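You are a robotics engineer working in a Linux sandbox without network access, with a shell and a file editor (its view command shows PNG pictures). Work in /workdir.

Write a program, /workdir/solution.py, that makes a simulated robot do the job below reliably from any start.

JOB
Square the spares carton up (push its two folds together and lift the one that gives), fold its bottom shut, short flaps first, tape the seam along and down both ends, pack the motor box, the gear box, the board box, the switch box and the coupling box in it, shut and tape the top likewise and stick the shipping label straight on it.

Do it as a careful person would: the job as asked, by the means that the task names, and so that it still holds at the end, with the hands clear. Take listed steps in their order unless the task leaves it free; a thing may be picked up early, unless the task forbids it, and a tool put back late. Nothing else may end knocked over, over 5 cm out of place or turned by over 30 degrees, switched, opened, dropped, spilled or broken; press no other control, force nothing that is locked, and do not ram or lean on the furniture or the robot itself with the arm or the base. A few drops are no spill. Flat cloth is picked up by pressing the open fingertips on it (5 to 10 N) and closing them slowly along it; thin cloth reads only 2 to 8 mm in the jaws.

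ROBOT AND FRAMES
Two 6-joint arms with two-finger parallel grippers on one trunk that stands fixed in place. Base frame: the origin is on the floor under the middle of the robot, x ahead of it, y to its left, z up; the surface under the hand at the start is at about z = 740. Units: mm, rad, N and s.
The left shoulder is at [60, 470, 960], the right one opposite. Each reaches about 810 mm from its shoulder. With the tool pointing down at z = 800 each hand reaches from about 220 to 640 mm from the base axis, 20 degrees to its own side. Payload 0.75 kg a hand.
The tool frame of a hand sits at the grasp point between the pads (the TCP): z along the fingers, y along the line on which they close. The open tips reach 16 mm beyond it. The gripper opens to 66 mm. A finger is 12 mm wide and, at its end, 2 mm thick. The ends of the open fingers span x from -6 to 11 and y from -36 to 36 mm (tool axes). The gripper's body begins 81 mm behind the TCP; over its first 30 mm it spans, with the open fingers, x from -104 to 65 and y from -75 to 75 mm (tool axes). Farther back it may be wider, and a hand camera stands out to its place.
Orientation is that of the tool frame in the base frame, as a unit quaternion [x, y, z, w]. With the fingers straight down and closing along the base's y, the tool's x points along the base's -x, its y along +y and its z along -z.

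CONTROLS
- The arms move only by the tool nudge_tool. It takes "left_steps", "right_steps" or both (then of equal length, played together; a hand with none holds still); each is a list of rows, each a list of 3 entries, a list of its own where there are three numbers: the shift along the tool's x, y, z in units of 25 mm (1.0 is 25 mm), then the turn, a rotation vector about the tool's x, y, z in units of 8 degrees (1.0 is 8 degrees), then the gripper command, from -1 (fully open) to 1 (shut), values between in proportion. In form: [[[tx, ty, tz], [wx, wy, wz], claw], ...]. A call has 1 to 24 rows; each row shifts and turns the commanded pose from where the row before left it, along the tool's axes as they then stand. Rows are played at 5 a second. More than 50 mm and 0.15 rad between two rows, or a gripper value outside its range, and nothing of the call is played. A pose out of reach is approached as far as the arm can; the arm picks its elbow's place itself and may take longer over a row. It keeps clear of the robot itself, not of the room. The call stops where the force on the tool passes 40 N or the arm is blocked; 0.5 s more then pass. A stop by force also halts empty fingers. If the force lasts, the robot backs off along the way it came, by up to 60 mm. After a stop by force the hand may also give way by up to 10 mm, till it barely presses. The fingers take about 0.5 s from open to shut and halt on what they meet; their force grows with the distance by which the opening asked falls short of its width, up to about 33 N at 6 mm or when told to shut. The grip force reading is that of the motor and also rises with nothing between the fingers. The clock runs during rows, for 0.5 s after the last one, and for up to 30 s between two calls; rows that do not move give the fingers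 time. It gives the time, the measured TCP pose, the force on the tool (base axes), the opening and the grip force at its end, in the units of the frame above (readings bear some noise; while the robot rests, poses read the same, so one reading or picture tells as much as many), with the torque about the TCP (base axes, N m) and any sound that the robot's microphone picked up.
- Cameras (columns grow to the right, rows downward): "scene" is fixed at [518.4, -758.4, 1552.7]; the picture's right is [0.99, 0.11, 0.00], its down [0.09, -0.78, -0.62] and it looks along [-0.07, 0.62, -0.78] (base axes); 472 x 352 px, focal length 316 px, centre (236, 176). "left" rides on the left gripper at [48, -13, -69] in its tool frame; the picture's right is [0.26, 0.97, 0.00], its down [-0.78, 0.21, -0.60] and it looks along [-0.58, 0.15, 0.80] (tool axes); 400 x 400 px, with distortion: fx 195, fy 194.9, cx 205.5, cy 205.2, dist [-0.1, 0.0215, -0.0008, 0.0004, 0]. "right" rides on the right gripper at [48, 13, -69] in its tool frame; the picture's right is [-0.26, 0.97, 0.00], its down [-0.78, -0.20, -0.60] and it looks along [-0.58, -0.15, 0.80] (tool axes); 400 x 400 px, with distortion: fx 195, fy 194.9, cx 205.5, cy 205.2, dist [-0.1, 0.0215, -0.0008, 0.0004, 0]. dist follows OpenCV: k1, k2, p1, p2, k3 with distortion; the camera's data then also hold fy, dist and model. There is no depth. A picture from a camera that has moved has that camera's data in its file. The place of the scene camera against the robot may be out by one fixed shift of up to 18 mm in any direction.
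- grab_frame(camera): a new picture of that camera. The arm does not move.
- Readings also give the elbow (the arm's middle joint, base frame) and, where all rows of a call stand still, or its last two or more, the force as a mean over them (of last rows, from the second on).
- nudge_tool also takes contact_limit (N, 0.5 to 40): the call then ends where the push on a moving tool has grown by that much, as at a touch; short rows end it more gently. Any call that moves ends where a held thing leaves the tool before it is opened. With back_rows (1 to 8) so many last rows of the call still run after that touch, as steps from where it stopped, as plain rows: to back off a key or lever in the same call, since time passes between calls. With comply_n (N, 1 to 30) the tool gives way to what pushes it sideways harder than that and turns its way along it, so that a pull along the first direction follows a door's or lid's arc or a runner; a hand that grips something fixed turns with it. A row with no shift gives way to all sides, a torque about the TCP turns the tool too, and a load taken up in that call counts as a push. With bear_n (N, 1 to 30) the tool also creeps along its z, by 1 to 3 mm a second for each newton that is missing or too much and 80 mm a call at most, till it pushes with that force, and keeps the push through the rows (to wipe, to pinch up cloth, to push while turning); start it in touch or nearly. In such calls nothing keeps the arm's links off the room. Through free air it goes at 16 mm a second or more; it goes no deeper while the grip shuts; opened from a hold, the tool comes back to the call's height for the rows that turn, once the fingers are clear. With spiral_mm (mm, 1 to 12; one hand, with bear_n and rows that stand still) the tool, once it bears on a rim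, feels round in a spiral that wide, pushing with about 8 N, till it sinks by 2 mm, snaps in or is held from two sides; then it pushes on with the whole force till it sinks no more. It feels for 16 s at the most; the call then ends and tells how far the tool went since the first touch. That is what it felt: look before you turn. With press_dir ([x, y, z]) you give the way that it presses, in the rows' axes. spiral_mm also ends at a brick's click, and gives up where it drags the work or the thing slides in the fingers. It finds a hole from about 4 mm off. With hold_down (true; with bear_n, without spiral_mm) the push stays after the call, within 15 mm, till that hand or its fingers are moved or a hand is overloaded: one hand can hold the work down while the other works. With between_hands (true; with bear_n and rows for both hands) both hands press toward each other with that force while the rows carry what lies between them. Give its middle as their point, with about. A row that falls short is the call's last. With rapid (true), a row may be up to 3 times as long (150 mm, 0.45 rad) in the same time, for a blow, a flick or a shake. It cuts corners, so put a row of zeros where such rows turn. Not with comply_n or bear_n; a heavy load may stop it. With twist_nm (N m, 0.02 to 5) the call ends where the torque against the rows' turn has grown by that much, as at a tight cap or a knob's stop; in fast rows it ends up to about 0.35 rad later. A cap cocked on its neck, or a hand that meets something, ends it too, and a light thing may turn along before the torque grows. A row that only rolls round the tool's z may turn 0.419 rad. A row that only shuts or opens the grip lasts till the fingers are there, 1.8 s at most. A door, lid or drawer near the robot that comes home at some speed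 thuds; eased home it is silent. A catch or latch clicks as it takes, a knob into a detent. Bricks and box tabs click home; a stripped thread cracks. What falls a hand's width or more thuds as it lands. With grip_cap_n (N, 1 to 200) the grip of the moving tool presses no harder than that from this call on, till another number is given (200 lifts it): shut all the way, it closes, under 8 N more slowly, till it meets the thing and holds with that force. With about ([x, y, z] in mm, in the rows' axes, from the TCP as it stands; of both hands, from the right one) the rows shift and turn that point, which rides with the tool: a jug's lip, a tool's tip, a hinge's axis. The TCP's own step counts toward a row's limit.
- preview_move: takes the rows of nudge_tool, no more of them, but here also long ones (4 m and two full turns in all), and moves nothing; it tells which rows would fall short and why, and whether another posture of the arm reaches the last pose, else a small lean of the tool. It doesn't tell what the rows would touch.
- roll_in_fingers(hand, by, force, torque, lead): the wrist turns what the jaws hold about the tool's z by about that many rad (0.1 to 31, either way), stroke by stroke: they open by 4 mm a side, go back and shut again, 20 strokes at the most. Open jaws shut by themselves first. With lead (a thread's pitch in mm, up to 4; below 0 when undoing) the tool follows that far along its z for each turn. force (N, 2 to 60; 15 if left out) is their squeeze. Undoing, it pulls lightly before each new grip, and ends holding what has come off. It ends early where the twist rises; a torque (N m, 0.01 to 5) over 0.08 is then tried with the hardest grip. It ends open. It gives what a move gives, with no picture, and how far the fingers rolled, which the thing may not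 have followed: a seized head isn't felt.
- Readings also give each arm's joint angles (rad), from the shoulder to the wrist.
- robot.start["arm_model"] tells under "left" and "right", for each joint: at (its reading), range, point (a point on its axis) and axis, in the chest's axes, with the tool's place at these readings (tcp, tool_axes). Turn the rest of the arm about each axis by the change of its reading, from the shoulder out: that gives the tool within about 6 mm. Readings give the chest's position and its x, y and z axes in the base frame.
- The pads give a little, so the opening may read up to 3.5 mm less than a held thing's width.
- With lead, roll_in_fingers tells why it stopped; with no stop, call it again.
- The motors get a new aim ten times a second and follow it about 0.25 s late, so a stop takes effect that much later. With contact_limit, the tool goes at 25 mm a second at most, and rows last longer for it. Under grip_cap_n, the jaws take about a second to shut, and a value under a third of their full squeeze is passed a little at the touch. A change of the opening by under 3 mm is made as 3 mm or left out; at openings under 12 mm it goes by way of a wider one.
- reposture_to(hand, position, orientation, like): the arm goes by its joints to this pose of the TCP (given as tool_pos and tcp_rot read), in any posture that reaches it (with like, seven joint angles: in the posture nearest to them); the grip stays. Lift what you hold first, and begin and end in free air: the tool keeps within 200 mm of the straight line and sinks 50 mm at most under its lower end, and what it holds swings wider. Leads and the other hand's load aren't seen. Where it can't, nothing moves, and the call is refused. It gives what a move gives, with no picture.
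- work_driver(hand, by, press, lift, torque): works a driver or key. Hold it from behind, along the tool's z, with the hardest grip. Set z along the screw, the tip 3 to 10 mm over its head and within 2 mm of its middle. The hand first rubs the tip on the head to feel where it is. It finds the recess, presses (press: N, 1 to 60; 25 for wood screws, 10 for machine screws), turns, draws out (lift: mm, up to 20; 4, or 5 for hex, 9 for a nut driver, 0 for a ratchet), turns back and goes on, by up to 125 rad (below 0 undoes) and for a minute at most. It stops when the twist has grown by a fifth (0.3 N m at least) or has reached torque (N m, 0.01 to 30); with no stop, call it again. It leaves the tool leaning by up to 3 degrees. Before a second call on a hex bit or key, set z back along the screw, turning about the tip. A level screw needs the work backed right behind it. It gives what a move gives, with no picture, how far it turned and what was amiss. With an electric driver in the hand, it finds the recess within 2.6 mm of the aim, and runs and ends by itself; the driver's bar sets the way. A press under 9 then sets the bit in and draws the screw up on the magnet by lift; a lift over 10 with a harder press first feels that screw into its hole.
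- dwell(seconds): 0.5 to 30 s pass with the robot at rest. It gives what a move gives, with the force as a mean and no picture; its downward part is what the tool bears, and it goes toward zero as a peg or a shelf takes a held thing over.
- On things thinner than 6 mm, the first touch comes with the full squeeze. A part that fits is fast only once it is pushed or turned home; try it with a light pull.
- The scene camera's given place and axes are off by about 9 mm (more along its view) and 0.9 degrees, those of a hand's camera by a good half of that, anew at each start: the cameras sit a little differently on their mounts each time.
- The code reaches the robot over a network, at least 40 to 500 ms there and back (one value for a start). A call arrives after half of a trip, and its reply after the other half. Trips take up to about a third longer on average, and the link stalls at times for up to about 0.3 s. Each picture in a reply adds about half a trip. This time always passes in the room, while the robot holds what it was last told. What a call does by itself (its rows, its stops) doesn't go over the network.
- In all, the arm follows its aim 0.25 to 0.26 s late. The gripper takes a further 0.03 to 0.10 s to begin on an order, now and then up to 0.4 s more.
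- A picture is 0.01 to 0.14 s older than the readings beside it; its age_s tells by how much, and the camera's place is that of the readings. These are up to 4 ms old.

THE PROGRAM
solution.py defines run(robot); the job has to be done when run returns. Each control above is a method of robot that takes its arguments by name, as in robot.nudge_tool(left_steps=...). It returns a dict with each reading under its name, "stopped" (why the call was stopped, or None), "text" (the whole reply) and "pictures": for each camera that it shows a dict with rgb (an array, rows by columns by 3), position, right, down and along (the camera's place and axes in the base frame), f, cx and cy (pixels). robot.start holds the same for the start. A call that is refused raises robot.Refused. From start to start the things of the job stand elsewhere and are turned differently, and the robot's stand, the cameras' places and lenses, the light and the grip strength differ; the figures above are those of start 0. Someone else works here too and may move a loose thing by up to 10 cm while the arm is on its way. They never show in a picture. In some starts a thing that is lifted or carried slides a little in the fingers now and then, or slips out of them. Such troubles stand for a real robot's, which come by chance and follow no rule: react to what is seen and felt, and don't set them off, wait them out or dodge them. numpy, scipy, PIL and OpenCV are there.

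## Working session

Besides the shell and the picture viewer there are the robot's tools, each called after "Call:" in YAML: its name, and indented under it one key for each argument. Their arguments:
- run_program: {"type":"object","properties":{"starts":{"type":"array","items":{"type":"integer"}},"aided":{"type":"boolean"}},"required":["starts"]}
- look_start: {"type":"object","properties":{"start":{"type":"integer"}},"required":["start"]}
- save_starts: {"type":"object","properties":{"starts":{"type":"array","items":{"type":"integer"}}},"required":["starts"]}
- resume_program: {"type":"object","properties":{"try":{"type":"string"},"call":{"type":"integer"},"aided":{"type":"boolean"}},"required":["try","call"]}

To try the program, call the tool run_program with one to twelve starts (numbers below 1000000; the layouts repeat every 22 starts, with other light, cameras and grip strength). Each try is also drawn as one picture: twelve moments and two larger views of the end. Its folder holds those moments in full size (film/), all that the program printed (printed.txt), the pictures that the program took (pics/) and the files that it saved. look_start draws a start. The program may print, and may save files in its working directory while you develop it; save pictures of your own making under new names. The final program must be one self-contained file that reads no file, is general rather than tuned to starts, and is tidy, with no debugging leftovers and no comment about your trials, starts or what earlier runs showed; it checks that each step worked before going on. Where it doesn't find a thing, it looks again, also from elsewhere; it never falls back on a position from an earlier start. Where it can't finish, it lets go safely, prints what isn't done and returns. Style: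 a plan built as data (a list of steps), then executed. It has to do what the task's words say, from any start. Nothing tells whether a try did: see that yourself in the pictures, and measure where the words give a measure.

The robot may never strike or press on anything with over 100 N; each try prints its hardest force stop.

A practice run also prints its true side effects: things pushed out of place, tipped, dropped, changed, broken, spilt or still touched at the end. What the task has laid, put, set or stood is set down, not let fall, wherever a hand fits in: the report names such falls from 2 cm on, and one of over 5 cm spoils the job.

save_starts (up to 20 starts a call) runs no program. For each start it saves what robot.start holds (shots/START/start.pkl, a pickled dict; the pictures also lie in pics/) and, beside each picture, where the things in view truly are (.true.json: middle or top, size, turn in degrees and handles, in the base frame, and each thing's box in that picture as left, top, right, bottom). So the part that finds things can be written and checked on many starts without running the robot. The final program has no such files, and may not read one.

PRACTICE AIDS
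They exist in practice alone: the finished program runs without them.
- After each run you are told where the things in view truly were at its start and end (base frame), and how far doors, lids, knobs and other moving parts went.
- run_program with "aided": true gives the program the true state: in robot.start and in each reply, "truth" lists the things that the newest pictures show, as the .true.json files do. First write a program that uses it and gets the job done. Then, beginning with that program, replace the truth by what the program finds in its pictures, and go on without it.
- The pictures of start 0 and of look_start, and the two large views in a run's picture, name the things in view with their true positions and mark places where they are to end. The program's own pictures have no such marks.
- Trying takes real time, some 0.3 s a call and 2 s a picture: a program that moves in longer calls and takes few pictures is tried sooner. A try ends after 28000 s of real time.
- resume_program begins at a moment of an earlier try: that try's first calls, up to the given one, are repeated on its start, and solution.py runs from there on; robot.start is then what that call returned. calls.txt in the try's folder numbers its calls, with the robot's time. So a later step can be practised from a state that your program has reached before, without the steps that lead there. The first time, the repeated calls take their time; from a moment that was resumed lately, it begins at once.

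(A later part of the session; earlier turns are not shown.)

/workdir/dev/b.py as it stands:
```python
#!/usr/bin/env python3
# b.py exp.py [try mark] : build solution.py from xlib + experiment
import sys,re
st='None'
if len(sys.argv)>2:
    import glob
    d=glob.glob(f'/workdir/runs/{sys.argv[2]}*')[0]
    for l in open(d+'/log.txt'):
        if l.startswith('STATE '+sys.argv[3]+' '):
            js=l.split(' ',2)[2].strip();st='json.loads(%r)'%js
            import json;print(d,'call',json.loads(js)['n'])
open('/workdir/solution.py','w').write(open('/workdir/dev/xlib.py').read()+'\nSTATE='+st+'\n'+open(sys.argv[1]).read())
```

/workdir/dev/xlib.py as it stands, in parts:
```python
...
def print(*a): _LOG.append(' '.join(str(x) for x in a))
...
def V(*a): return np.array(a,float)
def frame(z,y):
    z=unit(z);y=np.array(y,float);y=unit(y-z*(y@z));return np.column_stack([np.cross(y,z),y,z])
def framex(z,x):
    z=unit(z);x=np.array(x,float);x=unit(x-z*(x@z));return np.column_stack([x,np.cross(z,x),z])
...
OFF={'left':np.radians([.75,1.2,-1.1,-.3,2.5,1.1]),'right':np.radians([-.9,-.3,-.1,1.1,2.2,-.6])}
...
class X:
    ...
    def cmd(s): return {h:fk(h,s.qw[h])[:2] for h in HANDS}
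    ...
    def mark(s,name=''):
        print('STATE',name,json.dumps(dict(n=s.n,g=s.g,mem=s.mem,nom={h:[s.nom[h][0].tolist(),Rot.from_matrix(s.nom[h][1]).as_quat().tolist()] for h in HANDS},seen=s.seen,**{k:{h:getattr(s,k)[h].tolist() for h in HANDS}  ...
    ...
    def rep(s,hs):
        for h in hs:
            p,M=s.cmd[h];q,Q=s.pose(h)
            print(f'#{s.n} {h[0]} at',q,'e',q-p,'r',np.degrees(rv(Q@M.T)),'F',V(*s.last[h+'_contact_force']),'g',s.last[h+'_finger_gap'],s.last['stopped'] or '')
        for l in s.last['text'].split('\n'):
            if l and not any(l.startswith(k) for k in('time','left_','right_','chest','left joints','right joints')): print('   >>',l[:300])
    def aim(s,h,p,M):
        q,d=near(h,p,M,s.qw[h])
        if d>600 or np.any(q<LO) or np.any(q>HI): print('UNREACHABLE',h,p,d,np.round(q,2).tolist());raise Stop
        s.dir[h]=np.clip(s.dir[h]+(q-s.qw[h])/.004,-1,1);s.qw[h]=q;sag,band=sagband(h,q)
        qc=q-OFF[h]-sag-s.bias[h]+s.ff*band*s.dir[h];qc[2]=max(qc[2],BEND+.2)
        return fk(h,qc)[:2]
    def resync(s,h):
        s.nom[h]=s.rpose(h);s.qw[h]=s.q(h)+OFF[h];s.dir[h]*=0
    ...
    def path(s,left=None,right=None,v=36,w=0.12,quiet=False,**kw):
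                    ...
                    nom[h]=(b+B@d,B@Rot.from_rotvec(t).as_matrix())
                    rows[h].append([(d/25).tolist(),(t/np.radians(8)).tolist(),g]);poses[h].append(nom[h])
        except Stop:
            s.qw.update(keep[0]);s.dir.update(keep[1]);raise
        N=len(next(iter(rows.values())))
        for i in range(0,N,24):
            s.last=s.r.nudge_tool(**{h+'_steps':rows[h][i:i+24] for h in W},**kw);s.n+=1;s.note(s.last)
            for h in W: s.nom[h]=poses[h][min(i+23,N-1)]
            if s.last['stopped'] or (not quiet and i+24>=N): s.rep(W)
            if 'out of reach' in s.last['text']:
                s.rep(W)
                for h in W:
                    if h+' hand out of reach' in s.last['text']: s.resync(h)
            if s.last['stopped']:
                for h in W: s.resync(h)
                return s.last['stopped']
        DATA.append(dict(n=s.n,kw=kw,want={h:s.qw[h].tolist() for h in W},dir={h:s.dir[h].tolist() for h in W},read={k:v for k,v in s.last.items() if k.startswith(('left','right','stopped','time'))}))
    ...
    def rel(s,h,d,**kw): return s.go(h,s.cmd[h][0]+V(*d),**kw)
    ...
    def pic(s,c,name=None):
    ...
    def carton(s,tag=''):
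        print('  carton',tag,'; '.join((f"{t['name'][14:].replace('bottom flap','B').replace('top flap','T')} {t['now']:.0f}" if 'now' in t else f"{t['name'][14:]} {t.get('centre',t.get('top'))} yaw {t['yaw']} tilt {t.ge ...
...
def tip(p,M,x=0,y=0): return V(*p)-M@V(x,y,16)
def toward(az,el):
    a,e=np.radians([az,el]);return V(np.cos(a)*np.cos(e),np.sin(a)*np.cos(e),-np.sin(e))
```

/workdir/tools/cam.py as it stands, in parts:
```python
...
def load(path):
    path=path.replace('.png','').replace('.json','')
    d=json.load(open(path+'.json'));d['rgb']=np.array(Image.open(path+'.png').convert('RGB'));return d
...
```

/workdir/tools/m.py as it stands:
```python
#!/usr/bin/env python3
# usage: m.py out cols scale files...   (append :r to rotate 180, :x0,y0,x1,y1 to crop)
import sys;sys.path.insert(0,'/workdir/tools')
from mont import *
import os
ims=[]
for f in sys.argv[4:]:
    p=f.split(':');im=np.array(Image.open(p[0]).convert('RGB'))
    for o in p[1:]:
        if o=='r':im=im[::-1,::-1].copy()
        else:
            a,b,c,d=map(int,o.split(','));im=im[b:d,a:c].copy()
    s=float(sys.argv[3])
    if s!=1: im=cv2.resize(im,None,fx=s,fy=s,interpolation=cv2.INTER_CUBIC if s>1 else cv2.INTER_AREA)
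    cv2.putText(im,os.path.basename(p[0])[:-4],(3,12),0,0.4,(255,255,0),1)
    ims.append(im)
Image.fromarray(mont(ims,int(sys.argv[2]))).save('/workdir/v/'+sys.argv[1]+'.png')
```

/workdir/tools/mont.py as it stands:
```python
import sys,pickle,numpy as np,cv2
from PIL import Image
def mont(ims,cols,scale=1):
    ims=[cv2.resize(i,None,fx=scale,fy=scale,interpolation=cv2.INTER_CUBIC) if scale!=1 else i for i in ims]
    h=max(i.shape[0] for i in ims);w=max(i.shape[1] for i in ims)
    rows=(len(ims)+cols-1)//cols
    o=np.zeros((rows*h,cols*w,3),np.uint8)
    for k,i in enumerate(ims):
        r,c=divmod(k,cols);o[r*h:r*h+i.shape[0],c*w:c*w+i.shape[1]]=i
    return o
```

Call:
resume_program:
  try: "014_start1"
  call: 20
  aided: true

```text
start 1: the program ran to its end; ended at 25 s after 12 calls; force stops 0; side effects: sc carton right is still touched; sc carton left is still touched; picture: runs/015_start1/film.png
truly, at the start (base frame, mm): motor box middle [375.0, 85.0, 763.0], turned -87.0 degrees; spares carton inside top [445.0, -125.0, 828.0], turned -90.0 degrees; gear box middle [424.0, 287.0, 756.0], turned 179.0 degrees; board box middle [484.0, 161.0, 751.0], turned 162.0 degrees; switch box middle [553.0, 245.0, 753.0], turned -156.0 degrees; coupling box middle [508.0, 78.0, 755.0], turned 30.0 degrees; shipping label middle [645.0, 175.0, 815.0], turned -90.0 degrees; spares carton left bottom flap middle [400.0, -90.0, 749.0], turned to 0.0 degrees (shut 90.0, open 0.0); spares carton front bottom flap middle [396.0, -125.0, 742.0], turned to 0.0 degrees (shut 90.0, open 0.0); spares carton left wall middle [490.0, -90.0, 749.0], turned to 2.0 degrees (shut 90.0, open 0.0); spares carton back bottom flap middle [396.0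, -295.0, 752.0], turned to 0.0 degrees (shut 90.0, open 0.0); spares carton right bottom flap middle [400.0, -330.0, 745.0], turned to -0.0 degrees (shut 90.0, open 0.0); spares carton back wall middle [490.0, -295.0, 752.0], turned to 178.0 degrees (shut 90.0, open 0.0); spares carton left top flap middle [580.0, -90.0, 749.0], turned to 0.0 degrees (shut 90.0, open 0.0); spares carton front top flap middle [584.0, -125.0, 742.0], turned to 0.0 degrees (shut 90.0, open 0.0); spares carton right wall middle [490.0, -330.0, 745.0], turned to 2.0 degrees (shut 90.0, open 0.0)
truly, at the end (base frame, mm): motor box middle [375.0, 85.0, 763.0], turned -87.0 degrees; spares carton inside top [468.0, -107.0, 841.0], turned -94.0 degrees; gear box middle [424.0, 287.0, 756.0], turned 179.0 degrees; board box middle [484.0, 161.0, 751.0], turned 162.0 degrees; switch box middle [553.0, 245.0, 753.0], turned -156.0 degrees; coupling box middle [508.0, 78.0, 755.0], turned 30.0 degrees; shipping label middle [645.0, 175.0, 815.0], turned -90.0 degrees; spares carton left wall middle [514.0, -84.0, 758.0], turned to 2.0 degrees (shut 90.0, open 0.0); spares carton right wall middle [498.0, -323.0, 780.0], turned to 2.0 degrees (shut 90.0, open 0.0); spares carton left bottom flap middle [424.0, -78.0, 758.0], turned to 0.0 degrees (shut 90.0, open 0.0); spares carton right bottom flap middle [408.0, -317.0, 780.0], turned to -0.0 degrees (shut 90.0, open 0.0); spares carton back wall middle [500.0, -287.0, 783.0], turned to 178.0 degrees (shut 90.0, open 0.0); spares carton left top flap middle [604.0, -90.0, 758.0], turned to 0.0 degrees (shut 90.0, open 0.0); red tape gun middle [524.0, -546.0, 769.0], turned 10.0 degrees; spares carton front bottom flap middle [418.0, -113.0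, 755.0], turned to 0.0 degrees (shut 90.0, open 0.0); spares carton back bottom flap middle [406.0, -281.0, 783.0], turned to 0.0 degrees (shut 90.0, open 0.0)
truly, parts that move: spares carton left bottom flap turns from 90 (shut) to 0 (open) degrees: 0 at the start, 0 to 0 on the way, 0 at the end; spares carton front bottom flap turns from 90 (shut) to 0 (open) degrees: 0 at the start, 0 to 0 on the way, 0 at the end; spares carton left wall turns from 90 (shut) to 0 (open) degrees: 2 at the start, 2 to 2 on the way, 2 at the end; spares carton back bottom flap turns from 90 (shut) to 0 (open) degrees: 0 at the start, 0 to 0 on the way, 0 at the end; spares carton right bottom flap turns from 90 (shut) to 0 (open) degrees: -0 at the start, -0 to -0 on the way, -0 at the end; spares carton back wall turns from 90 (shut) to 0 (open) degrees: 178 at the start, 178 to 178 on the way, 178 at the end; spares carton left top flap turns from 90 (shut) to 0 (open) degrees: 0 at the start, 0 to 0 on the way, 0 at the end; spares carton front top flap turns from 90 (shut) to 0 (open) degrees: 0 at the start, 0 to 0 on the way, 0 at the end
```

```bash
cd /workdir; dev/p 015 200
```

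```text
/workdir/runs/015_start1
#21 r at [ 478.2 -420.4  759.9] e [  6.2 -49.4  -3.9] r [-2.  -0.6 -4.2] F [  5.1 -21.   -7.4] g 0.0 
  carton 0 back wall 178; left wall 2
#23 r at [ 477.9 -420.3  768.2] e [  5.9 -49.3  -3.7] r [-2.  -0.4 -4.2] F [  5.2 -21.   -6.7] g 0.0 
  carton 1 back wall 178; left wall 2
#25 r at [ 478.1 -419.8  776.7] e [  6.1 -48.8  -3.1] r [-2.1 -0.4 -4.2] F [  4.  -20.7  -6.7] g 0.0 
  carton 2 back wall 178; left wall 2
#27 r at [ 476.9 -418.6  784.2] e [  4.9 -47.6  -3.6] r [-2.  -0.  -4.1] F [  1.9 -19.9  -6.1] g 0.0 
  carton 3 back wall 178; left wall 2
#29 r at [ 477.1 -417.9  793.5] e [  5.1 -46.9  -2.4] r [-1.9  0.  -4.3] F [  1.5 -19.8  -5.7] g 0.0 
  carton 4 back wall 178; left wall 2
#31 r at [ 476.6 -416.4  801.7] e [  4.6 -45.4  -2.2] r [-1.9  0.3 -4. ] F [ -0.8 -18.8  -4.1] g 0.0 
  carton 5 back wall 178; left wall 2
```

```bash
cd /workdir; cat > dev/e7.py <<'E'
def main(x):
    c=V(490,-125,740);u=V(0,-1,0);v=V(1,0,0)
    M=framex(toward(0,50),-v)
    l=c-u*120-v*100;r=c+u*290-v*100
    x.path(left=[(l+Z*100,M,-1)],right=[(r+Z*100,M,-1)])
    x.path(left=[(l+Z*36+u*13,M,-1)],right=[(r+Z*36-u*13,M,-1)],v=15)
    x.pic('right','r0');x.pic('left','l0')
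    x.path(left=[(l+Z*100,M,-1)],right=[(r+Z*100,M,-1)])
    ML=frame(v*.35-Z*.8+u*.5,-u)
    MR=frame(toward(-90,84),-u)
    l=c-u*135;r=c+u*305-v*20;lo=lambda p,M:tip(p,M,2)
    x.path(left=[(tip(l+Z*100,ML),ML,1)],right=[(lo(r+Z*100,MR),MR,1)])
    x.path(left=[(tip(l+Z*15,ML),ML,1)],right=[(lo(r+Z*15,MR),MR,1)],v=20)
    x.path(left=[(tip(l+Z*0,ML),ML,1)],right=[(lo(r+Z*3,MR),MR,1)],v=3)
    x.mark('down')
    for k in range(3):
        l=c-u*(119-k*7);r=c+u*(280-k*14)-v*20
        if x.path(left=[(tip(l,ML),ML,1)],right=[(lo(r+Z*3,MR),MR,1)],v=3):break
        x.pic('scene',f's{k}');x.carton(k)
    for k in range(4):
        if x.rel('right',[0,0,10],v=4):break
        x.pic('scene',f't{k}');x.carton(k)
E
python3 dev/b.py dev/e7.py
```

```text
(no output)
```

Call:
run_program:
  starts: [1]
  aided: true

```text
start 1: the program ran to its end; ended at 23 s after 22 calls; force stops 0; side effects: sc motor box is still touched; picture: runs/016_start1/film.png
truly, at the start (base frame, mm): motor box middle [375.0, 85.0, 763.0], turned -87.0 degrees; spares carton inside top [445.0, -125.0, 828.0], turned -90.0 degrees; gear box middle [424.0, 287.0, 756.0], turned 179.0 degrees; board box middle [484.0, 161.0, 751.0], turned 162.0 degrees; switch box middle [553.0, 245.0, 753.0], turned -156.0 degrees; coupling box middle [508.0, 78.0, 755.0], turned 30.0 degrees; shipping label middle [645.0, 175.0, 815.0], turned -90.0 degrees; spares carton left bottom flap middle [400.0, -90.0, 749.0], turned to 0.0 degrees (shut 90.0, open 0.0); spares carton front bottom flap middle [396.0, -125.0, 742.0], turned to 0.0 degrees (shut 90.0, open 0.0); spares carton left wall middle [490.0, -90.0, 749.0], turned to 2.0 degrees (shut 90.0, open 0.0); spares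 carton back bottom flap middle [396.0, -295.0, 752.0], turned to 0.0 degrees (shut 90.0, open 0.0); spares carton right bottom flap middle [400.0, -330.0, 745.0], turned to -0.0 degrees (shut 90.0, open 0.0); spares carton back wall middle [490.0, -295.0, 752.0], turned to 178.0 degrees (shut 90.0, open 0.0); spares carton left top flap middle [580.0, -90.0, 749.0], turned to 0.0 degrees (shut 90.0, open 0.0); spares carton front top flap middle [584.0, -125.0, 742.0], turned to 0.0 degrees (shut 90.0, open 0.0); spares carton right wall middle [490.0, -330.0, 745.0], turned to 2.0 degrees (shut 90.0, open 0.0)
truly, at the end (base frame, mm): motor box middle [376.0, 71.0, 780.0], turned -88.0 degrees; spares carton inside top [450.0, -83.0, 828.0], turned -91.0 degrees; gear box middle [424.0, 287.0, 756.0], turned 179.0 degrees; board box middle [484.0, 161.0, 751.0], turned 162.0 degrees; switch box middle [553.0, 245.0, 753.0], turned -156.0 degrees; coupling box middle [508.0, 78.0, 755.0], turned 30.0 degrees; shipping label middle [645.0, 175.0, 815.0], turned -90.0 degrees; spares carton left bottom flap middle [405.0, -47.0, 748.0], turned to 0.3 degrees (shut 90.0, open 0.0); spares carton left wall middle [495.0, -49.0, 749.0], turned to 2.0 degrees (shut 90.0, open 0.0); spares carton front bottom flap middle [401.0, -82.0, 742.0], turned to 0.0 degrees (shut 90.0, open 0.0); spares carton right wall middle [492.0, -289.0, 745.0], turned to 2.0 degrees (shut 90.0, open 0.0); spares carton back wall middle [492.0, -254.0, 752.0], turned to 178.0 degrees (shut 90.0, open 0.0); spares carton right bottom flap middle [402.0, -287.0, 745.0], turned to -0.0 degrees (shut 90.0, open 0.0); spares carton right top flap middle [582.0, -290.0, 745.0], turned to -0.0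 degrees (shut 90.0, open 0.0); spares carton back bottom flap middle [398.0, -252.0, 752.0], turned to 0.0 degrees (shut 90.0, open 0.0); spares carton left top flap middle [585.0, -50.0, 749.0], turned to 0.0 degrees (shut 90.0, open 0.0)
truly, parts that move: spares carton left bottom flap turns from 90 (shut) to 0 (open) degrees: 0 at the start, 0 to 0.3 on the way, 0.3 at the end; spares carton front bottom flap turns from 90 (shut) to 0 (open) degrees: 0 at the start, 0 to 0 on the way, 0 at the end; spares carton left wall turns from 90 (shut) to 0 (open) degrees: 2 at the start, 2 to 2 on the way, 2 at the end; spares carton back bottom flap turns from 90 (shut) to 0 (open) degrees: 0 at the start, 0 to 0 on the way, 0 at the end; spares carton right bottom flap turns from 90 (shut) to 0 (open) degrees: -0 at the start, -0 to -0 on the way, -0 at the end; spares carton back wall turns from 90 (shut) to 0 (open) degrees: 178 at the start, 178 to 178 on the way, 178 at the end; spares carton left top flap turns from 90 (shut) to 0 (open) degrees: 0 at the start, 0 to 0 on the way, 0 at the end; spares carton front top flap turns from 90 (shut) to 0 (open) degrees: 0 at the start, 0 to 0 on the way, 0 at the end
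```

```bash
cd /workdir; dev/p 016 200; cd runs/016_start1; python3 ../../tools/m.py a 2 3 r0.png:r:100,100,400,330 l0.png:r:0,100,300,330
```

```text
/workdir/runs/016_start1
#1 l at [389.9  -3.9 839.5] e [-0.1  1.1 -0.5] r [0.  0.4 0.1] F [-3.9 12.9  2.7] g 66.0 
#1 r at [ 388.9 -414.6  838.6] e [-1.1  0.4 -1.4] r [ 0.4  0.8 -0.5] F [ 0.1 -1.2  3.2] g 66.0 
#2 l at [390.  -18.2 773.6] e [-0.  -0.2 -2.4] r [0.  0.1 0.1] F [-5.3 12.4  4.8] g 66.0 
#2 r at [ 392.6 -399.3  776.7] e [2.6 2.7 0.7] r [0.4 0.  0.5] F [-2.4 -2.6  5.8] g 66.0 
#5 l at [389.1  -6.6 838.4] e [-0.9 -1.6 -1.6] r [ 0.   0.3 -0.4] F [  5.1 -13.   -4.5] g 66.0 
#5 r at [ 390.4 -414.7  840.6] e [0.4 0.3 0.6] r [-0.4  0.4  0.3] F [ 3.6  1.9 -5.1] g 66.0 
#6 l at [406.7  -0.9 841.4] e [-77.8 -18.8 -11.3] r [ 21.6 -13.   13.3] F [  5.6 -12.5  -5. ] g 0.0 
#6 r at [ 401.9 -415.5  845.4] e [-70.1  12.8 -10.6] r [  4.9 -35.8   3.1] F [-6.1 -1.3  1.9] g 0.0 
   >> right hand out of reach, approached as far as the arm can: row 1 (row 1: the arm can't take that pose from this posture; short by 8.0 mm and 0.017 rad)
#6 l at [406.7  -0.9 841.4] e [-77.8 -18.8 -11.3] r [ 21.6 -13.   13.3] F [  5.6 -12.5  -5. ] g 0.0 
#6 r at [ 401.9 -415.5  845.4] e [-70.1  12.8 -10.6] r [  4.9 -35.8   3.1] F [-6.1 -1.3  1.9] g 0.0 
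   >> right hand out of reach, approached as far as the arm can: row 1 (row 1: the arm can't take that pose from this posture; short by 8.0 mm and 0.017 rad)
#7 l at [420.2  28.3 777.8] e [-64.2  10.4  10.1] r [ 20.2 -14.   13.5] F [ 1.  -3.4  4.1] g 0.0 
#7 r at [ 477.7 -429.8  774.3] e [ 5.7 -1.5  3.4] r [ 0.8 -0.6 -1. ] F [-7.6 -1.2  3.2] g 0.0 
#8 l at [426.2  31.1 768.8] e [-58.2  13.2  16.1] r [ 20.1 -14.7  13.4] F [ 1.  -3.5  5.8] g 0.0 
#8 r at [ 481.1 -429.2  762.7] e [ 9.1 -0.9  3.8] r [ 0.9 -0.9 -0.7] F [-2.9 -0.4  3.3] g 0.0 
#9 l at [435.1  22.5 762.8] e [-49.4  20.5  10.1] r [ 20.4 -13.9  14.2] F [-5.4 13.3 11.7] g 0.0 
#9 r at [ 479.7 -406.5  762.1] e [ 7.7 -3.1  3.2] r [ 0.5 -0.7 -1.3] F [-8.3 -3.9  3. ] g 0.0 
  carton 0 back wall 178; left wall 2
#11 l at [434.8  12.6 762.1] e [-49.6  17.7   9.3] r [ 20.  -14.1  13.8] F [-3.9 11.  11.6] g 0.0 
#11 r at [ 479.  -391.8  762.8] e [ 7.  -2.5  3.9] r [ 0.9 -0.4 -1.4] F [-8.  -4.   3.4] g 0.0 
  carton 1 back wall 178; left wall 2
#13 l at [435.2   3.4 761. ] e [-49.2  15.5   8.3] r [ 19.8 -14.1  13.6] F [-2.6  9.1 10.8] g 0.0 
#13 r at [ 479.5 -381.2  762.2] e [ 7.5 -5.8  3.2] r [ 0.6 -0.2 -1.5] F [-8.1 -4.6  3.9] g 0.0 
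  carton 2 back wall 178; left wall 2
#15 r at [ 479.8 -375.7  773.3] e [ 7.8 -0.4  4.4] r [ 0.9 -0.7 -1.1] F [ 1.2  0.  -6.2] g 0.0 
  carton 0 back wall 178; left wall 2
#17 r at [ 479.6 -375.6  783.5] e [ 7.6 -0.3  4.6] r [ 0.8 -0.4 -0.7] F [ 1.  -0.3 -7. ] g 0.0 
  carton 1 back wall 178; left wall 2
#19 r at [ 479.6 -375.6  793.5] e [ 7.6 -0.2  4.6] r [ 0.8 -0.3 -0.7] F [ 0.4 -0.2 -6. ] g 0.0 
  carton 2 back wall 178; left wall 2; right wall 2
#21 r at [ 480.  -375.5  802.9] e [ 8.  -0.2  4. ] r [ 0.8 -0.3 -0.6] F [ 0.8 -0.9 -6. ] g 0.0 
  carton 3 back wall 178; left wall 2; right wall 2
```

View /workdir/v/a.png

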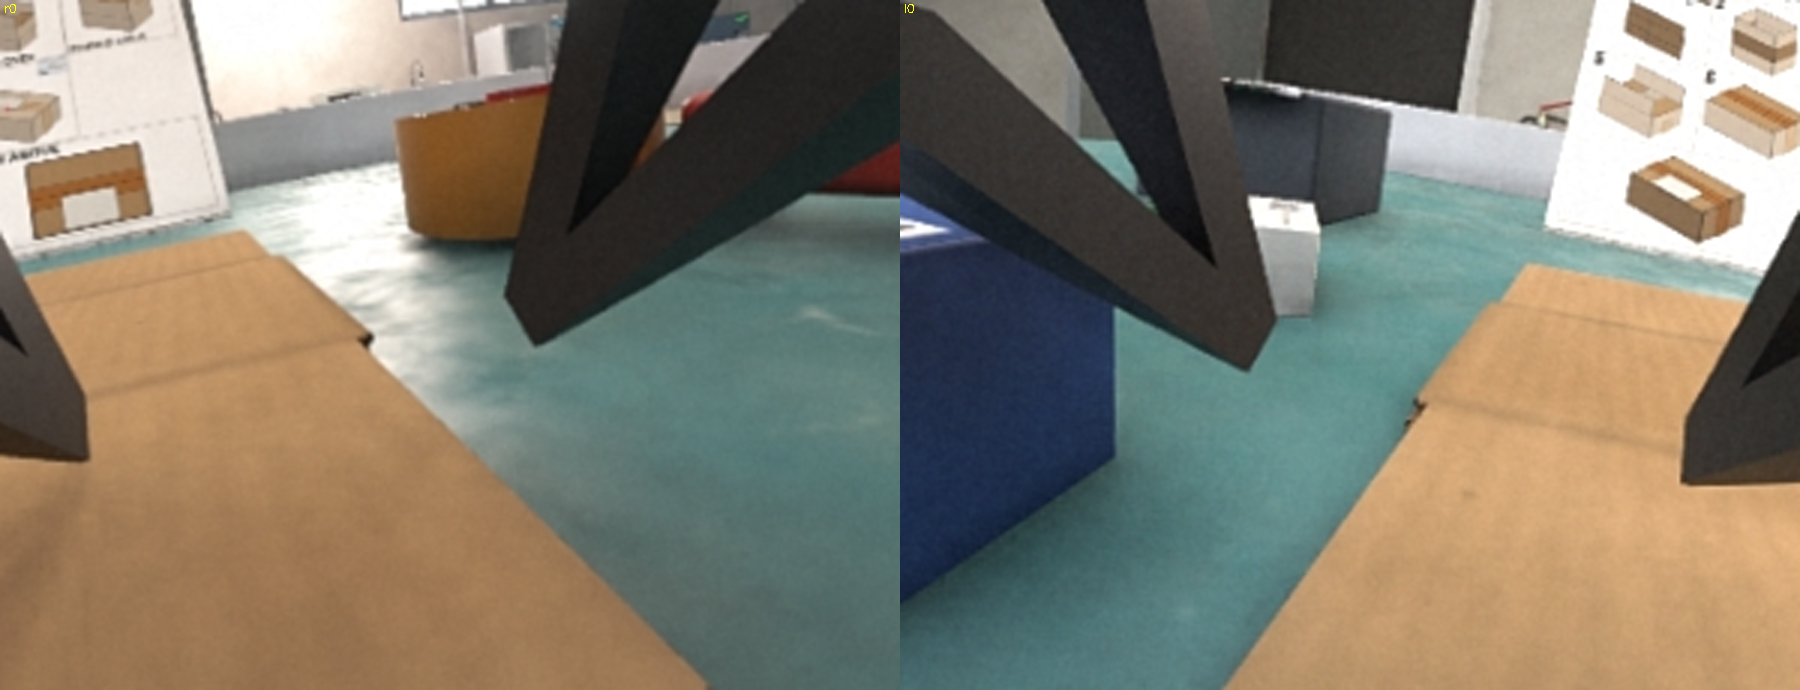

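```bash
cd /workdir; python3 - <<'E'
s=open('dev/xlib.py').read()
s=s.replace("""                s.rep(W)
                for h in W:
                    if h+' hand out of reach' in s.last['text']: s.resync(h)
""","""                s.rep(W);raise Stop
""")
s=s.replace("""        s.dir[h]=np.clip(""","""        if np.abs(q-s.qw[h]).max()>.45: print('SINGULAR',h,p,np.round(q,2).tolist(),np.round(s.qw[h],2).tolist());raise Stop
        s.dir[h]=np.clip(""")
open('dev/xlib.py','w').write(s)
E
cat > dev/e7.py <<'E'
def main(x):
    c=V(490,-125,740);u=V(0,-1,0);v=V(1,0,0)
    ML=frame(v*.35-Z*.8+u*.5,-u)
    MR=frame(toward(-90,84),-u)
    l=c-u*135;r=c+u*305-v*20;lo=lambda p,M:tip(p,M,2)
    x.path(left=[(tip(l+Z*100,ML),ML,1)],right=[(lo(r+Z*100,MR),MR,1)])
    x.path(left=[(tip(l+Z*15,ML),ML,1)],right=[(lo(r+Z*15,MR),MR,1)],v=20)
    x.path(left=[(tip(l+Z*0,ML),ML,1)],right=[(lo(r+Z*3,MR),MR,1)],v=3)
    x.mark('down')
    for k in range(3):
        l=c-u*(119-k*7);r=c+u*(280-k*14)-v*20
        if x.path(left=[(tip(l,ML),ML,1)],right=[(lo(r+Z*3,MR),MR,1)],v=3):break
        x.pic('scene',f's{k}');x.carton(k)
    for k in range(4):
        if x.rel('right',[0,0,10],v=4):break
        x.pic('scene',f't{k}');x.carton(k)
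E
python3 dev/b.py dev/e7.py
```

```text
(no output)
```

Call:
run_program:
  starts: [1]
  aided: true

```text
start 1: the program ran to its end; ended at 18 s after 17 calls; force stops 0; side effects: sc carton is still touched; sc carton left is still touched; sc carton back is still touched; picture: runs/017_start1/film.png
truly, at the start (base frame, mm): motor box middle [375.0, 85.0, 763.0], turned -87.0 degrees; spares carton inside top [445.0, -125.0, 828.0], turned -90.0 degrees; gear box middle [424.0, 287.0, 756.0], turned 179.0 degrees; board box middle [484.0, 161.0, 751.0], turned 162.0 degrees; switch box middle [553.0, 245.0, 753.0], turned -156.0 degrees; coupling box middle [508.0, 78.0, 755.0], turned 30.0 degrees; shipping label middle [645.0, 175.0, 815.0], turned -90.0 degrees; spares carton left bottom flap middle [400.0, -90.0, 749.0], turned to 0.0 degrees (shut 90.0, open 0.0); spares carton front bottom flap middle [396.0, -125.0, 742.0], turned to 0.0 degrees (shut 90.0, open 0.0); spares carton left wall middle [490.0, -90.0, 749.0], turned to 2.0 degrees (shut 90.0, open 0.0); spares carton back bottom flap middle [396.0, -295.0, 752.0], turned to 0.0 degrees (shut 90.0, open 0.0); spares carton right bottom flap middle [400.0, -330.0, 745.0], turned to -0.0 degrees (shut 90.0, open 0.0); spares carton back wall middle [490.0, -295.0, 752.0], turned to 178.0 degrees (shut 90.0, open 0.0); spares carton left top flap middle [580.0, -90.0, 749.0], turned to 0.0 degrees (shut 90.0, open 0.0); spares carton front top flap middle [584.0, -125.0, 742.0], turned to 0.0 degrees (shut 90.0, open 0.0); spares carton right wall middle [490.0, -330.0, 745.0], turned to 2.0 degrees (shut 90.0, open 0.0)
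truly, at the end (base frame, mm): motor box middle [375.0, 85.0, 763.0], turned -87.0 degrees; spares carton inside top [459.0, -108.0, 840.0], turned -91.0 degrees; gear box middle [424.0, 287.0, 756.0], turned 179.0 degrees; board box middle [484.0, 161.0, 751.0], turned 162.0 degrees; switch box middle [553.0, 245.0, 753.0], turned -156.0 degrees; coupling box middle [508.0, 78.0, 755.0], turned 30.0 degrees; shipping label middle [645.0, 175.0, 815.0], turned -90.0 degrees; spares carton left wall middle [505.0, -82.0, 758.0], turned to 2.0 degrees (shut 90.0, open 0.0); spares carton right bottom flap middle [409.0, -319.0, 776.0], turned to -0.0 degrees (shut 90.0, open 0.0); spares carton left top flap middle [595.0, -84.0, 758.0], turned to 0.0 degrees (shut 90.0, open 0.0); spares carton back wall middle [500.0, -286.0, 780.0], turned to 178.0 degrees (shut 90.0, open 0.0); spares carton left bottom flap middle [415.0, -80.0, 757.0], turned to 0.0 degrees (shut 90.0, open 0.0); spares carton right top flap middle [589.0, -324.0, 778.0], turned to -0.0 degrees (shut 90.0, open 0.0); red tape gun middle [524.0, -546.0, 769.0], turned 10.0 degrees; spares carton back bottom flap middle [406.0, -283.0, 780.0], turned to 0.0 degrees (shut 90.0, open 0.0); spares carton front top flap middle [598.0, -120.0, 755.0], turned to 0.0 degrees (shut 90.0, open 0.0)
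truly, parts that move: spares carton left bottom flap turns from 90 (shut) to 0 (open) degrees: 0 at the start, 0 to 0 on the way, 0 at the end; spares carton front bottom flap turns from 90 (shut) to 0 (open) degrees: 0 at the start, 0 to 0 on the way, 0 at the end; spares carton left wall turns from 90 (shut) to 0 (open) degrees: 2 at the start, 2 to 2 on the way, 2 at the end; spares carton back bottom flap turns from 90 (shut) to 0 (open) degrees: 0 at the start, 0 to 0 on the way, 0 at the end; spares carton right bottom flap turns from 90 (shut) to 0 (open) degrees: -0 at the start, -0 to -0 on the way, -0 at the end; spares carton back wall turns from 90 (shut) to 0 (open) degrees: 178 at the start, 178 to 178 on the way, 178 at the end; spares carton left top flap turns from 90 (shut) to 0 (open) degrees: 0 at the start, 0 to 0 on the way, 0 at the end; spares carton front top flap turns from 90 (shut) to 0 (open) degrees: 0 at the start, 0 to 0 on the way, 0 at the end
```

```bash
cd /workdir; dev/p 017 200
```

```text
/workdir/runs/017_start1
#1 l at [484.   19.3 851.5] e [-0.4  1.3 -1.2] r [ 0.6  0.2 -0.5] F [-9.4  8.8  2.1] g 0.0 
#1 r at [ 473.4 -427.4  856.2] e [1.4 0.9 0.3] r [-0.   0.3  0.1] F [-9.1 -2.1  1.7] g 0.0 
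#2 l at [484.3  20.8 763.3] e [-0.2  2.9 -4.5] r [ 0.9  0.7 -0.1] F [-8.3  7.8  5.5] g 0.0 
#2 r at [ 470.8 -429.3  770. ] e [-1.2 -0.9 -0.9] r [-0.2  0.5 -0.1] F [ 0.8 -0.1  3.7] g 0.0 
#3 l at [486.1  19.7 750.8] e [ 1.7  1.8 -1.9] r [ 0.5  0.1 -0. ] F [-7.6  8.9  4.9] g 0.0 
#3 r at [ 469.9 -428.8  757.9] e [-2.1 -0.5 -1. ] r [-0.1  0.6 -0.1] F [-0.7 -0.7  4.8] g 0.0 
#4 l at [493.4  13.5 749.4] e [ 9.  11.5 -3.4] r [0.7 0.2 0.7] F [-10.8  14.1   6.9] g 0.0 
#4 r at [ 474.6 -420.4  758.7] e [  2.6 -17.   -0.2] r [-0.6  0.7 -0.9] F [-10.8  -9.8   4.9] g 0.0 
  carton 0 back wall 178; left wall 2
#6 l at [500.2  13.3 749.4] e [15.8 18.4 -3.3] r [0.9 0.3 1.6] F [-12.7  20.3   9.7] g 0.0 
#6 r at [ 475. -419.  758.] e [  3.  -29.7  -0.9] r [-1.1  0.9 -2.3] F [-11.4 -14.8   5.7] g 0.0 
  carton 1 back wall 178; left wall 2
#8 l at [507.   14.1 748.9] e [22.6 26.2 -3.8] r [1.4 0.2 2.4] F [-13.1  22.3  10.8] g 0.0 
#8 r at [ 475.5 -417.5  757.8] e [  3.5 -42.2  -1.1] r [-1.7  1.2 -3.3] F [-11.6 -20.2   7.5] g 0.0 
  carton 2 back wall 178; left wall 2
#10 r at [ 477.5 -415.   767.8] e [  5.5 -39.6  -1.1] r [-1.6  0.8 -3.2] F [ -1.3 -16.4  -7.7] g 0.0 
  carton 0 back wall 178; left wall 2
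#12 r at [ 478.3 -414.6  779.1] e [  6.3 -39.3   0.2] r [-1.8  0.9 -2.7] F [ -0.8 -15.7  -6.1] g 0.0 
  carton 1 back wall 178; left wall 2
#14 r at [ 478.3 -413.2  789.2] e [  6.3 -37.8   0.3] r [-1.7  0.8 -2.5] F [ -1.  -15.   -6.1] g 0.0 
  carton 2 back wall 178; left wall 2
#16 r at [ 478.  -412.3  799.1] e [  6.  -37.    0.2] r [-1.7  0.7 -2.5] F [ -0.5 -14.3  -5.4] g 0.0 
  carton 3 back wall 178; left wall 2
```

```bash
cd /workdir; cat > dev/e7.py <<'E'
def main(x):
    for k in range(8):
        if x.path(left=[(x.cmd['left'][0]+V(-6,-6,0),None)],right=[(x.cmd['right'][0]+V(0,8,0),None)],v=4):break
        x.pic('scene',f't{k}');x.carton(k)
        if x.fresh['spares carton left wall']['now']>10:break
    x.mark('gave')
E
python3 dev/b.py dev/e7.py 017 end
```

```text
/workdir/runs/017_start1 call 17
```

Call:
resume_program:
  try: "017_start1"
  call: 17
  aided: true

```text
start 1: the program ran to its end; ended at 24 s after 7 calls; force stops 0; side effects: sc carton is still touched; picture: runs/018_start1/film.png
truly, at the start (base frame, mm): motor box middle [375.0, 85.0, 763.0], turned -87.0 degrees; spares carton inside top [445.0, -125.0, 828.0], turned -90.0 degrees; gear box middle [424.0, 287.0, 756.0], turned 179.0 degrees; board box middle [484.0, 161.0, 751.0], turned 162.0 degrees; switch box middle [553.0, 245.0, 753.0], turned -156.0 degrees; coupling box middle [508.0, 78.0, 755.0], turned 30.0 degrees; shipping label middle [645.0, 175.0, 815.0], turned -90.0 degrees; spares carton left bottom flap middle [400.0, -90.0, 749.0], turned to 0.0 degrees (shut 90.0, open 0.0); spares carton front bottom flap middle [396.0, -125.0, 742.0], turned to 0.0 degrees (shut 90.0, open 0.0); spares carton left wall middle [490.0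, -90.0, 749.0], turned to 2.0 degrees (shut 90.0, open 0.0); spares carton back bottom flap middle [396.0, -295.0, 752.0], turned to 0.0 degrees (shut 90.0, open 0.0); spares carton right bottom flap middle [400.0, -330.0, 745.0], turned to -0.0 degrees (shut 90.0, open 0.0); spares carton back wall middle [490.0, -295.0, 752.0], turned to 178.0 degrees (shut 90.0, open 0.0); spares carton left top flap middle [580.0, -90.0, 749.0], turned to 0.0 degrees (shut 90.0, open 0.0); spares carton front top flap middle [584.0, -125.0, 742.0], turned to 0.0 degrees (shut 90.0, open 0.0); spares carton right wall middle [490.0, -330.0, 745.0], turned to 2.0 degrees (shut 90.0, open 0.0)
truly, at the end (base frame, mm): motor box middle [375.0, 85.0, 763.0], turned -87.0 degrees; spares carton inside top [465.0, -114.0, 828.0], turned -92.0 degrees; gear box middle [424.0, 287.0, 756.0], turned 179.0 degrees; board box middle [484.0, 161.0, 751.0], turned 162.0 degrees; switch box middle [553.0, 245.0, 753.0], turned -156.0 degrees; coupling box middle [508.0, 78.0, 755.0], turned 30.0 degrees; shipping label middle [645.0, 175.0, 815.0], turned -90.0 degrees; spares carton left wall middle [511.0, -80.0, 749.0], turned to 2.0 degrees (shut 90.0, open 0.0); spares carton right wall middle [504.0, -321.0, 745.0], turned to 2.0 degrees (shut 90.0, open 0.0); spares carton right bottom flap middle [414.0, -318.0, 745.0], turned to -0.0 degrees (shut 90.0, open 0.0); spares carton left top flap middle [601.0, -83.0, 749.0], turned to 0.1 degrees (shut 90.0, open 0.0); spares carton back wall middle [505.0, -285.0, 752.0], turned to 178.0 degrees (shut 90.0, open 0.0); spares carton left bottom flap middle [421.0, -78.0, 749.0], turned to 0.1 degrees (shut 90.0, open 0.0); spares carton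 right top flap middle [594.0, -323.0, 745.0], turned to 0.1 degrees (shut 90.0, open 0.0); red tape gun middle [524.0, -546.0, 769.0], turned 10.0 degrees; spares carton back bottom flap middle [411.0, -283.0, 751.0], turned to 0.2 degrees (shut 90.0, open 0.0)
truly, parts that move: spares carton left bottom flap turns from 90 (shut) to 0 (open) degrees: 0 at the start, 0 to 0.1 on the way, 0.1 at the end; spares carton front bottom flap turns from 90 (shut) to 0 (open) degrees: 0 at the start, 0 to 0 on the way, 0 at the end; spares carton left wall turns from 90 (shut) to 0 (open) degrees: 2 at the start, 2 to 2 on the way, 2 at the end; spares carton back bottom flap turns from 90 (shut) to 0 (open) degrees: 0 at the start, 0 to 0.2 on the way, 0.2 at the end; spares carton right bottom flap turns from 90 (shut) to 0 (open) degrees: -0 at the start, -0 to -0 on the way, -0 at the end; spares carton back wall turns from 90 (shut) to 0 (open) degrees: 178 at the start, 178 to 178 on the way, 178 at the end; spares carton left top flap turns from 90 (shut) to 0 (open) degrees: 0 at the start, 0 to 0.1 on the way, 0.1 at the end; spares carton front top flap turns from 90 (shut) to 0 (open) degrees: 0 at the start, 0 to 0 on the way, 0 at the end
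```

```bash
cd /workdir; dev/p 018 200
```

```text
/workdir/runs/018_start1
#18 l at [512.4  16.6 749.9] e [34.  34.6 -2.8] r [1.1 0.2 3.5] F [-5.7 18.6 11. ] g 0.0 
#18 r at [ 479.9 -410.9  801.1] e [  7.9 -43.6   2.2] r [-1.6  0.5 -3.3] F [ -5.6 -19.2   3.9] g 0.0 
  carton 0 back wall 178; left wall 2
#20 l at [514.1  17.9 749.4] e [41.7 41.9 -3.3] r [1.3 0.2 4.4] F [-7.6 23.2 10.5] g 0.0 
#20 r at [ 479.6 -409.7  798.1] e [  7.6 -50.4  -0.8] r [-2.   0.8 -3.9] F [-10.2 -22.6   4.2] g 0.0 
  carton 1 back wall 178; left wall 2
#22 l at [514.9  18.2 749.7] e [48.5 48.3 -3. ] r [1.5 0.1 5.3] F [-7.8 25.4 10.6] g 0.0 
#22 r at [ 481.5 -409.   798. ] e [  9.5 -57.7  -0.9] r [-2.3  0.8 -4.4] F [-11.5 -25.4   4. ] g 0.0 
  carton 2 back wall 178; left wall 2
#24 l at [515.9  19.7 750.5] e [55.4 55.7 -2.2] r [1.5 0.1 6. ] F [-5.   2.8  1.2] g 0.0 stopped in row 3 (right hand): the arm was blocked; the commanded pose is now the measured one
#24 r at [ 482.  -410.1  798.1] e [ 10.  -66.8  -0.9] r [-2.6  1.  -5.1] F [-1.9 -0.7  0.9] g 0.0 stopped in row 3 (right hand): the arm was blocked; the commanded pose is now the measured one
   >> stops so far: 1
   >> stopped in row 3 (right hand): the arm was blocked; the commanded pose is now the measured one
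```

```bash
cd /workdir
python3 - <<'E'
import json
for i in range(0,80,4):
    d=json.load(open(f'/workdir/shots/{i}/pics/000_scene.json'));print(i,[round(a) for a in d['position']],end='; ')
E
python3 tools/m.py a 2 2 shots/1/pics/000_scene.png shots/4/pics/000_scene.png shots/8/pics/000_scene.png shots/40/pics/000_scene.png
```

```text
0 [518, -758, 1553]; 4 [-61, 652, 1700]; 8 [23, 652, 1704]; 12 [4, -848, 1536]; 16 [517, -885, 1861]; 20 [246, -1118, 1707]; 24 [57, -826, 1409]; 28 [-97, -862, 1840]; 32 [185, -908, 1556]; 36 [-16, -915, 1878]; 40 [-9, 907, 1956]; 44 [-186, 224, 1329]; 48 [209, -1089, 1735]; 52 [194, 705, 1800]; 56 [-56, -1353, 2131]; 60 [-63, 582, 1618]; 64 [247, -791, 1556]; 68 [132, -831, 1456]; 72 [-62, 471, 1848]; 76 [241, -915, 1565]; 
```

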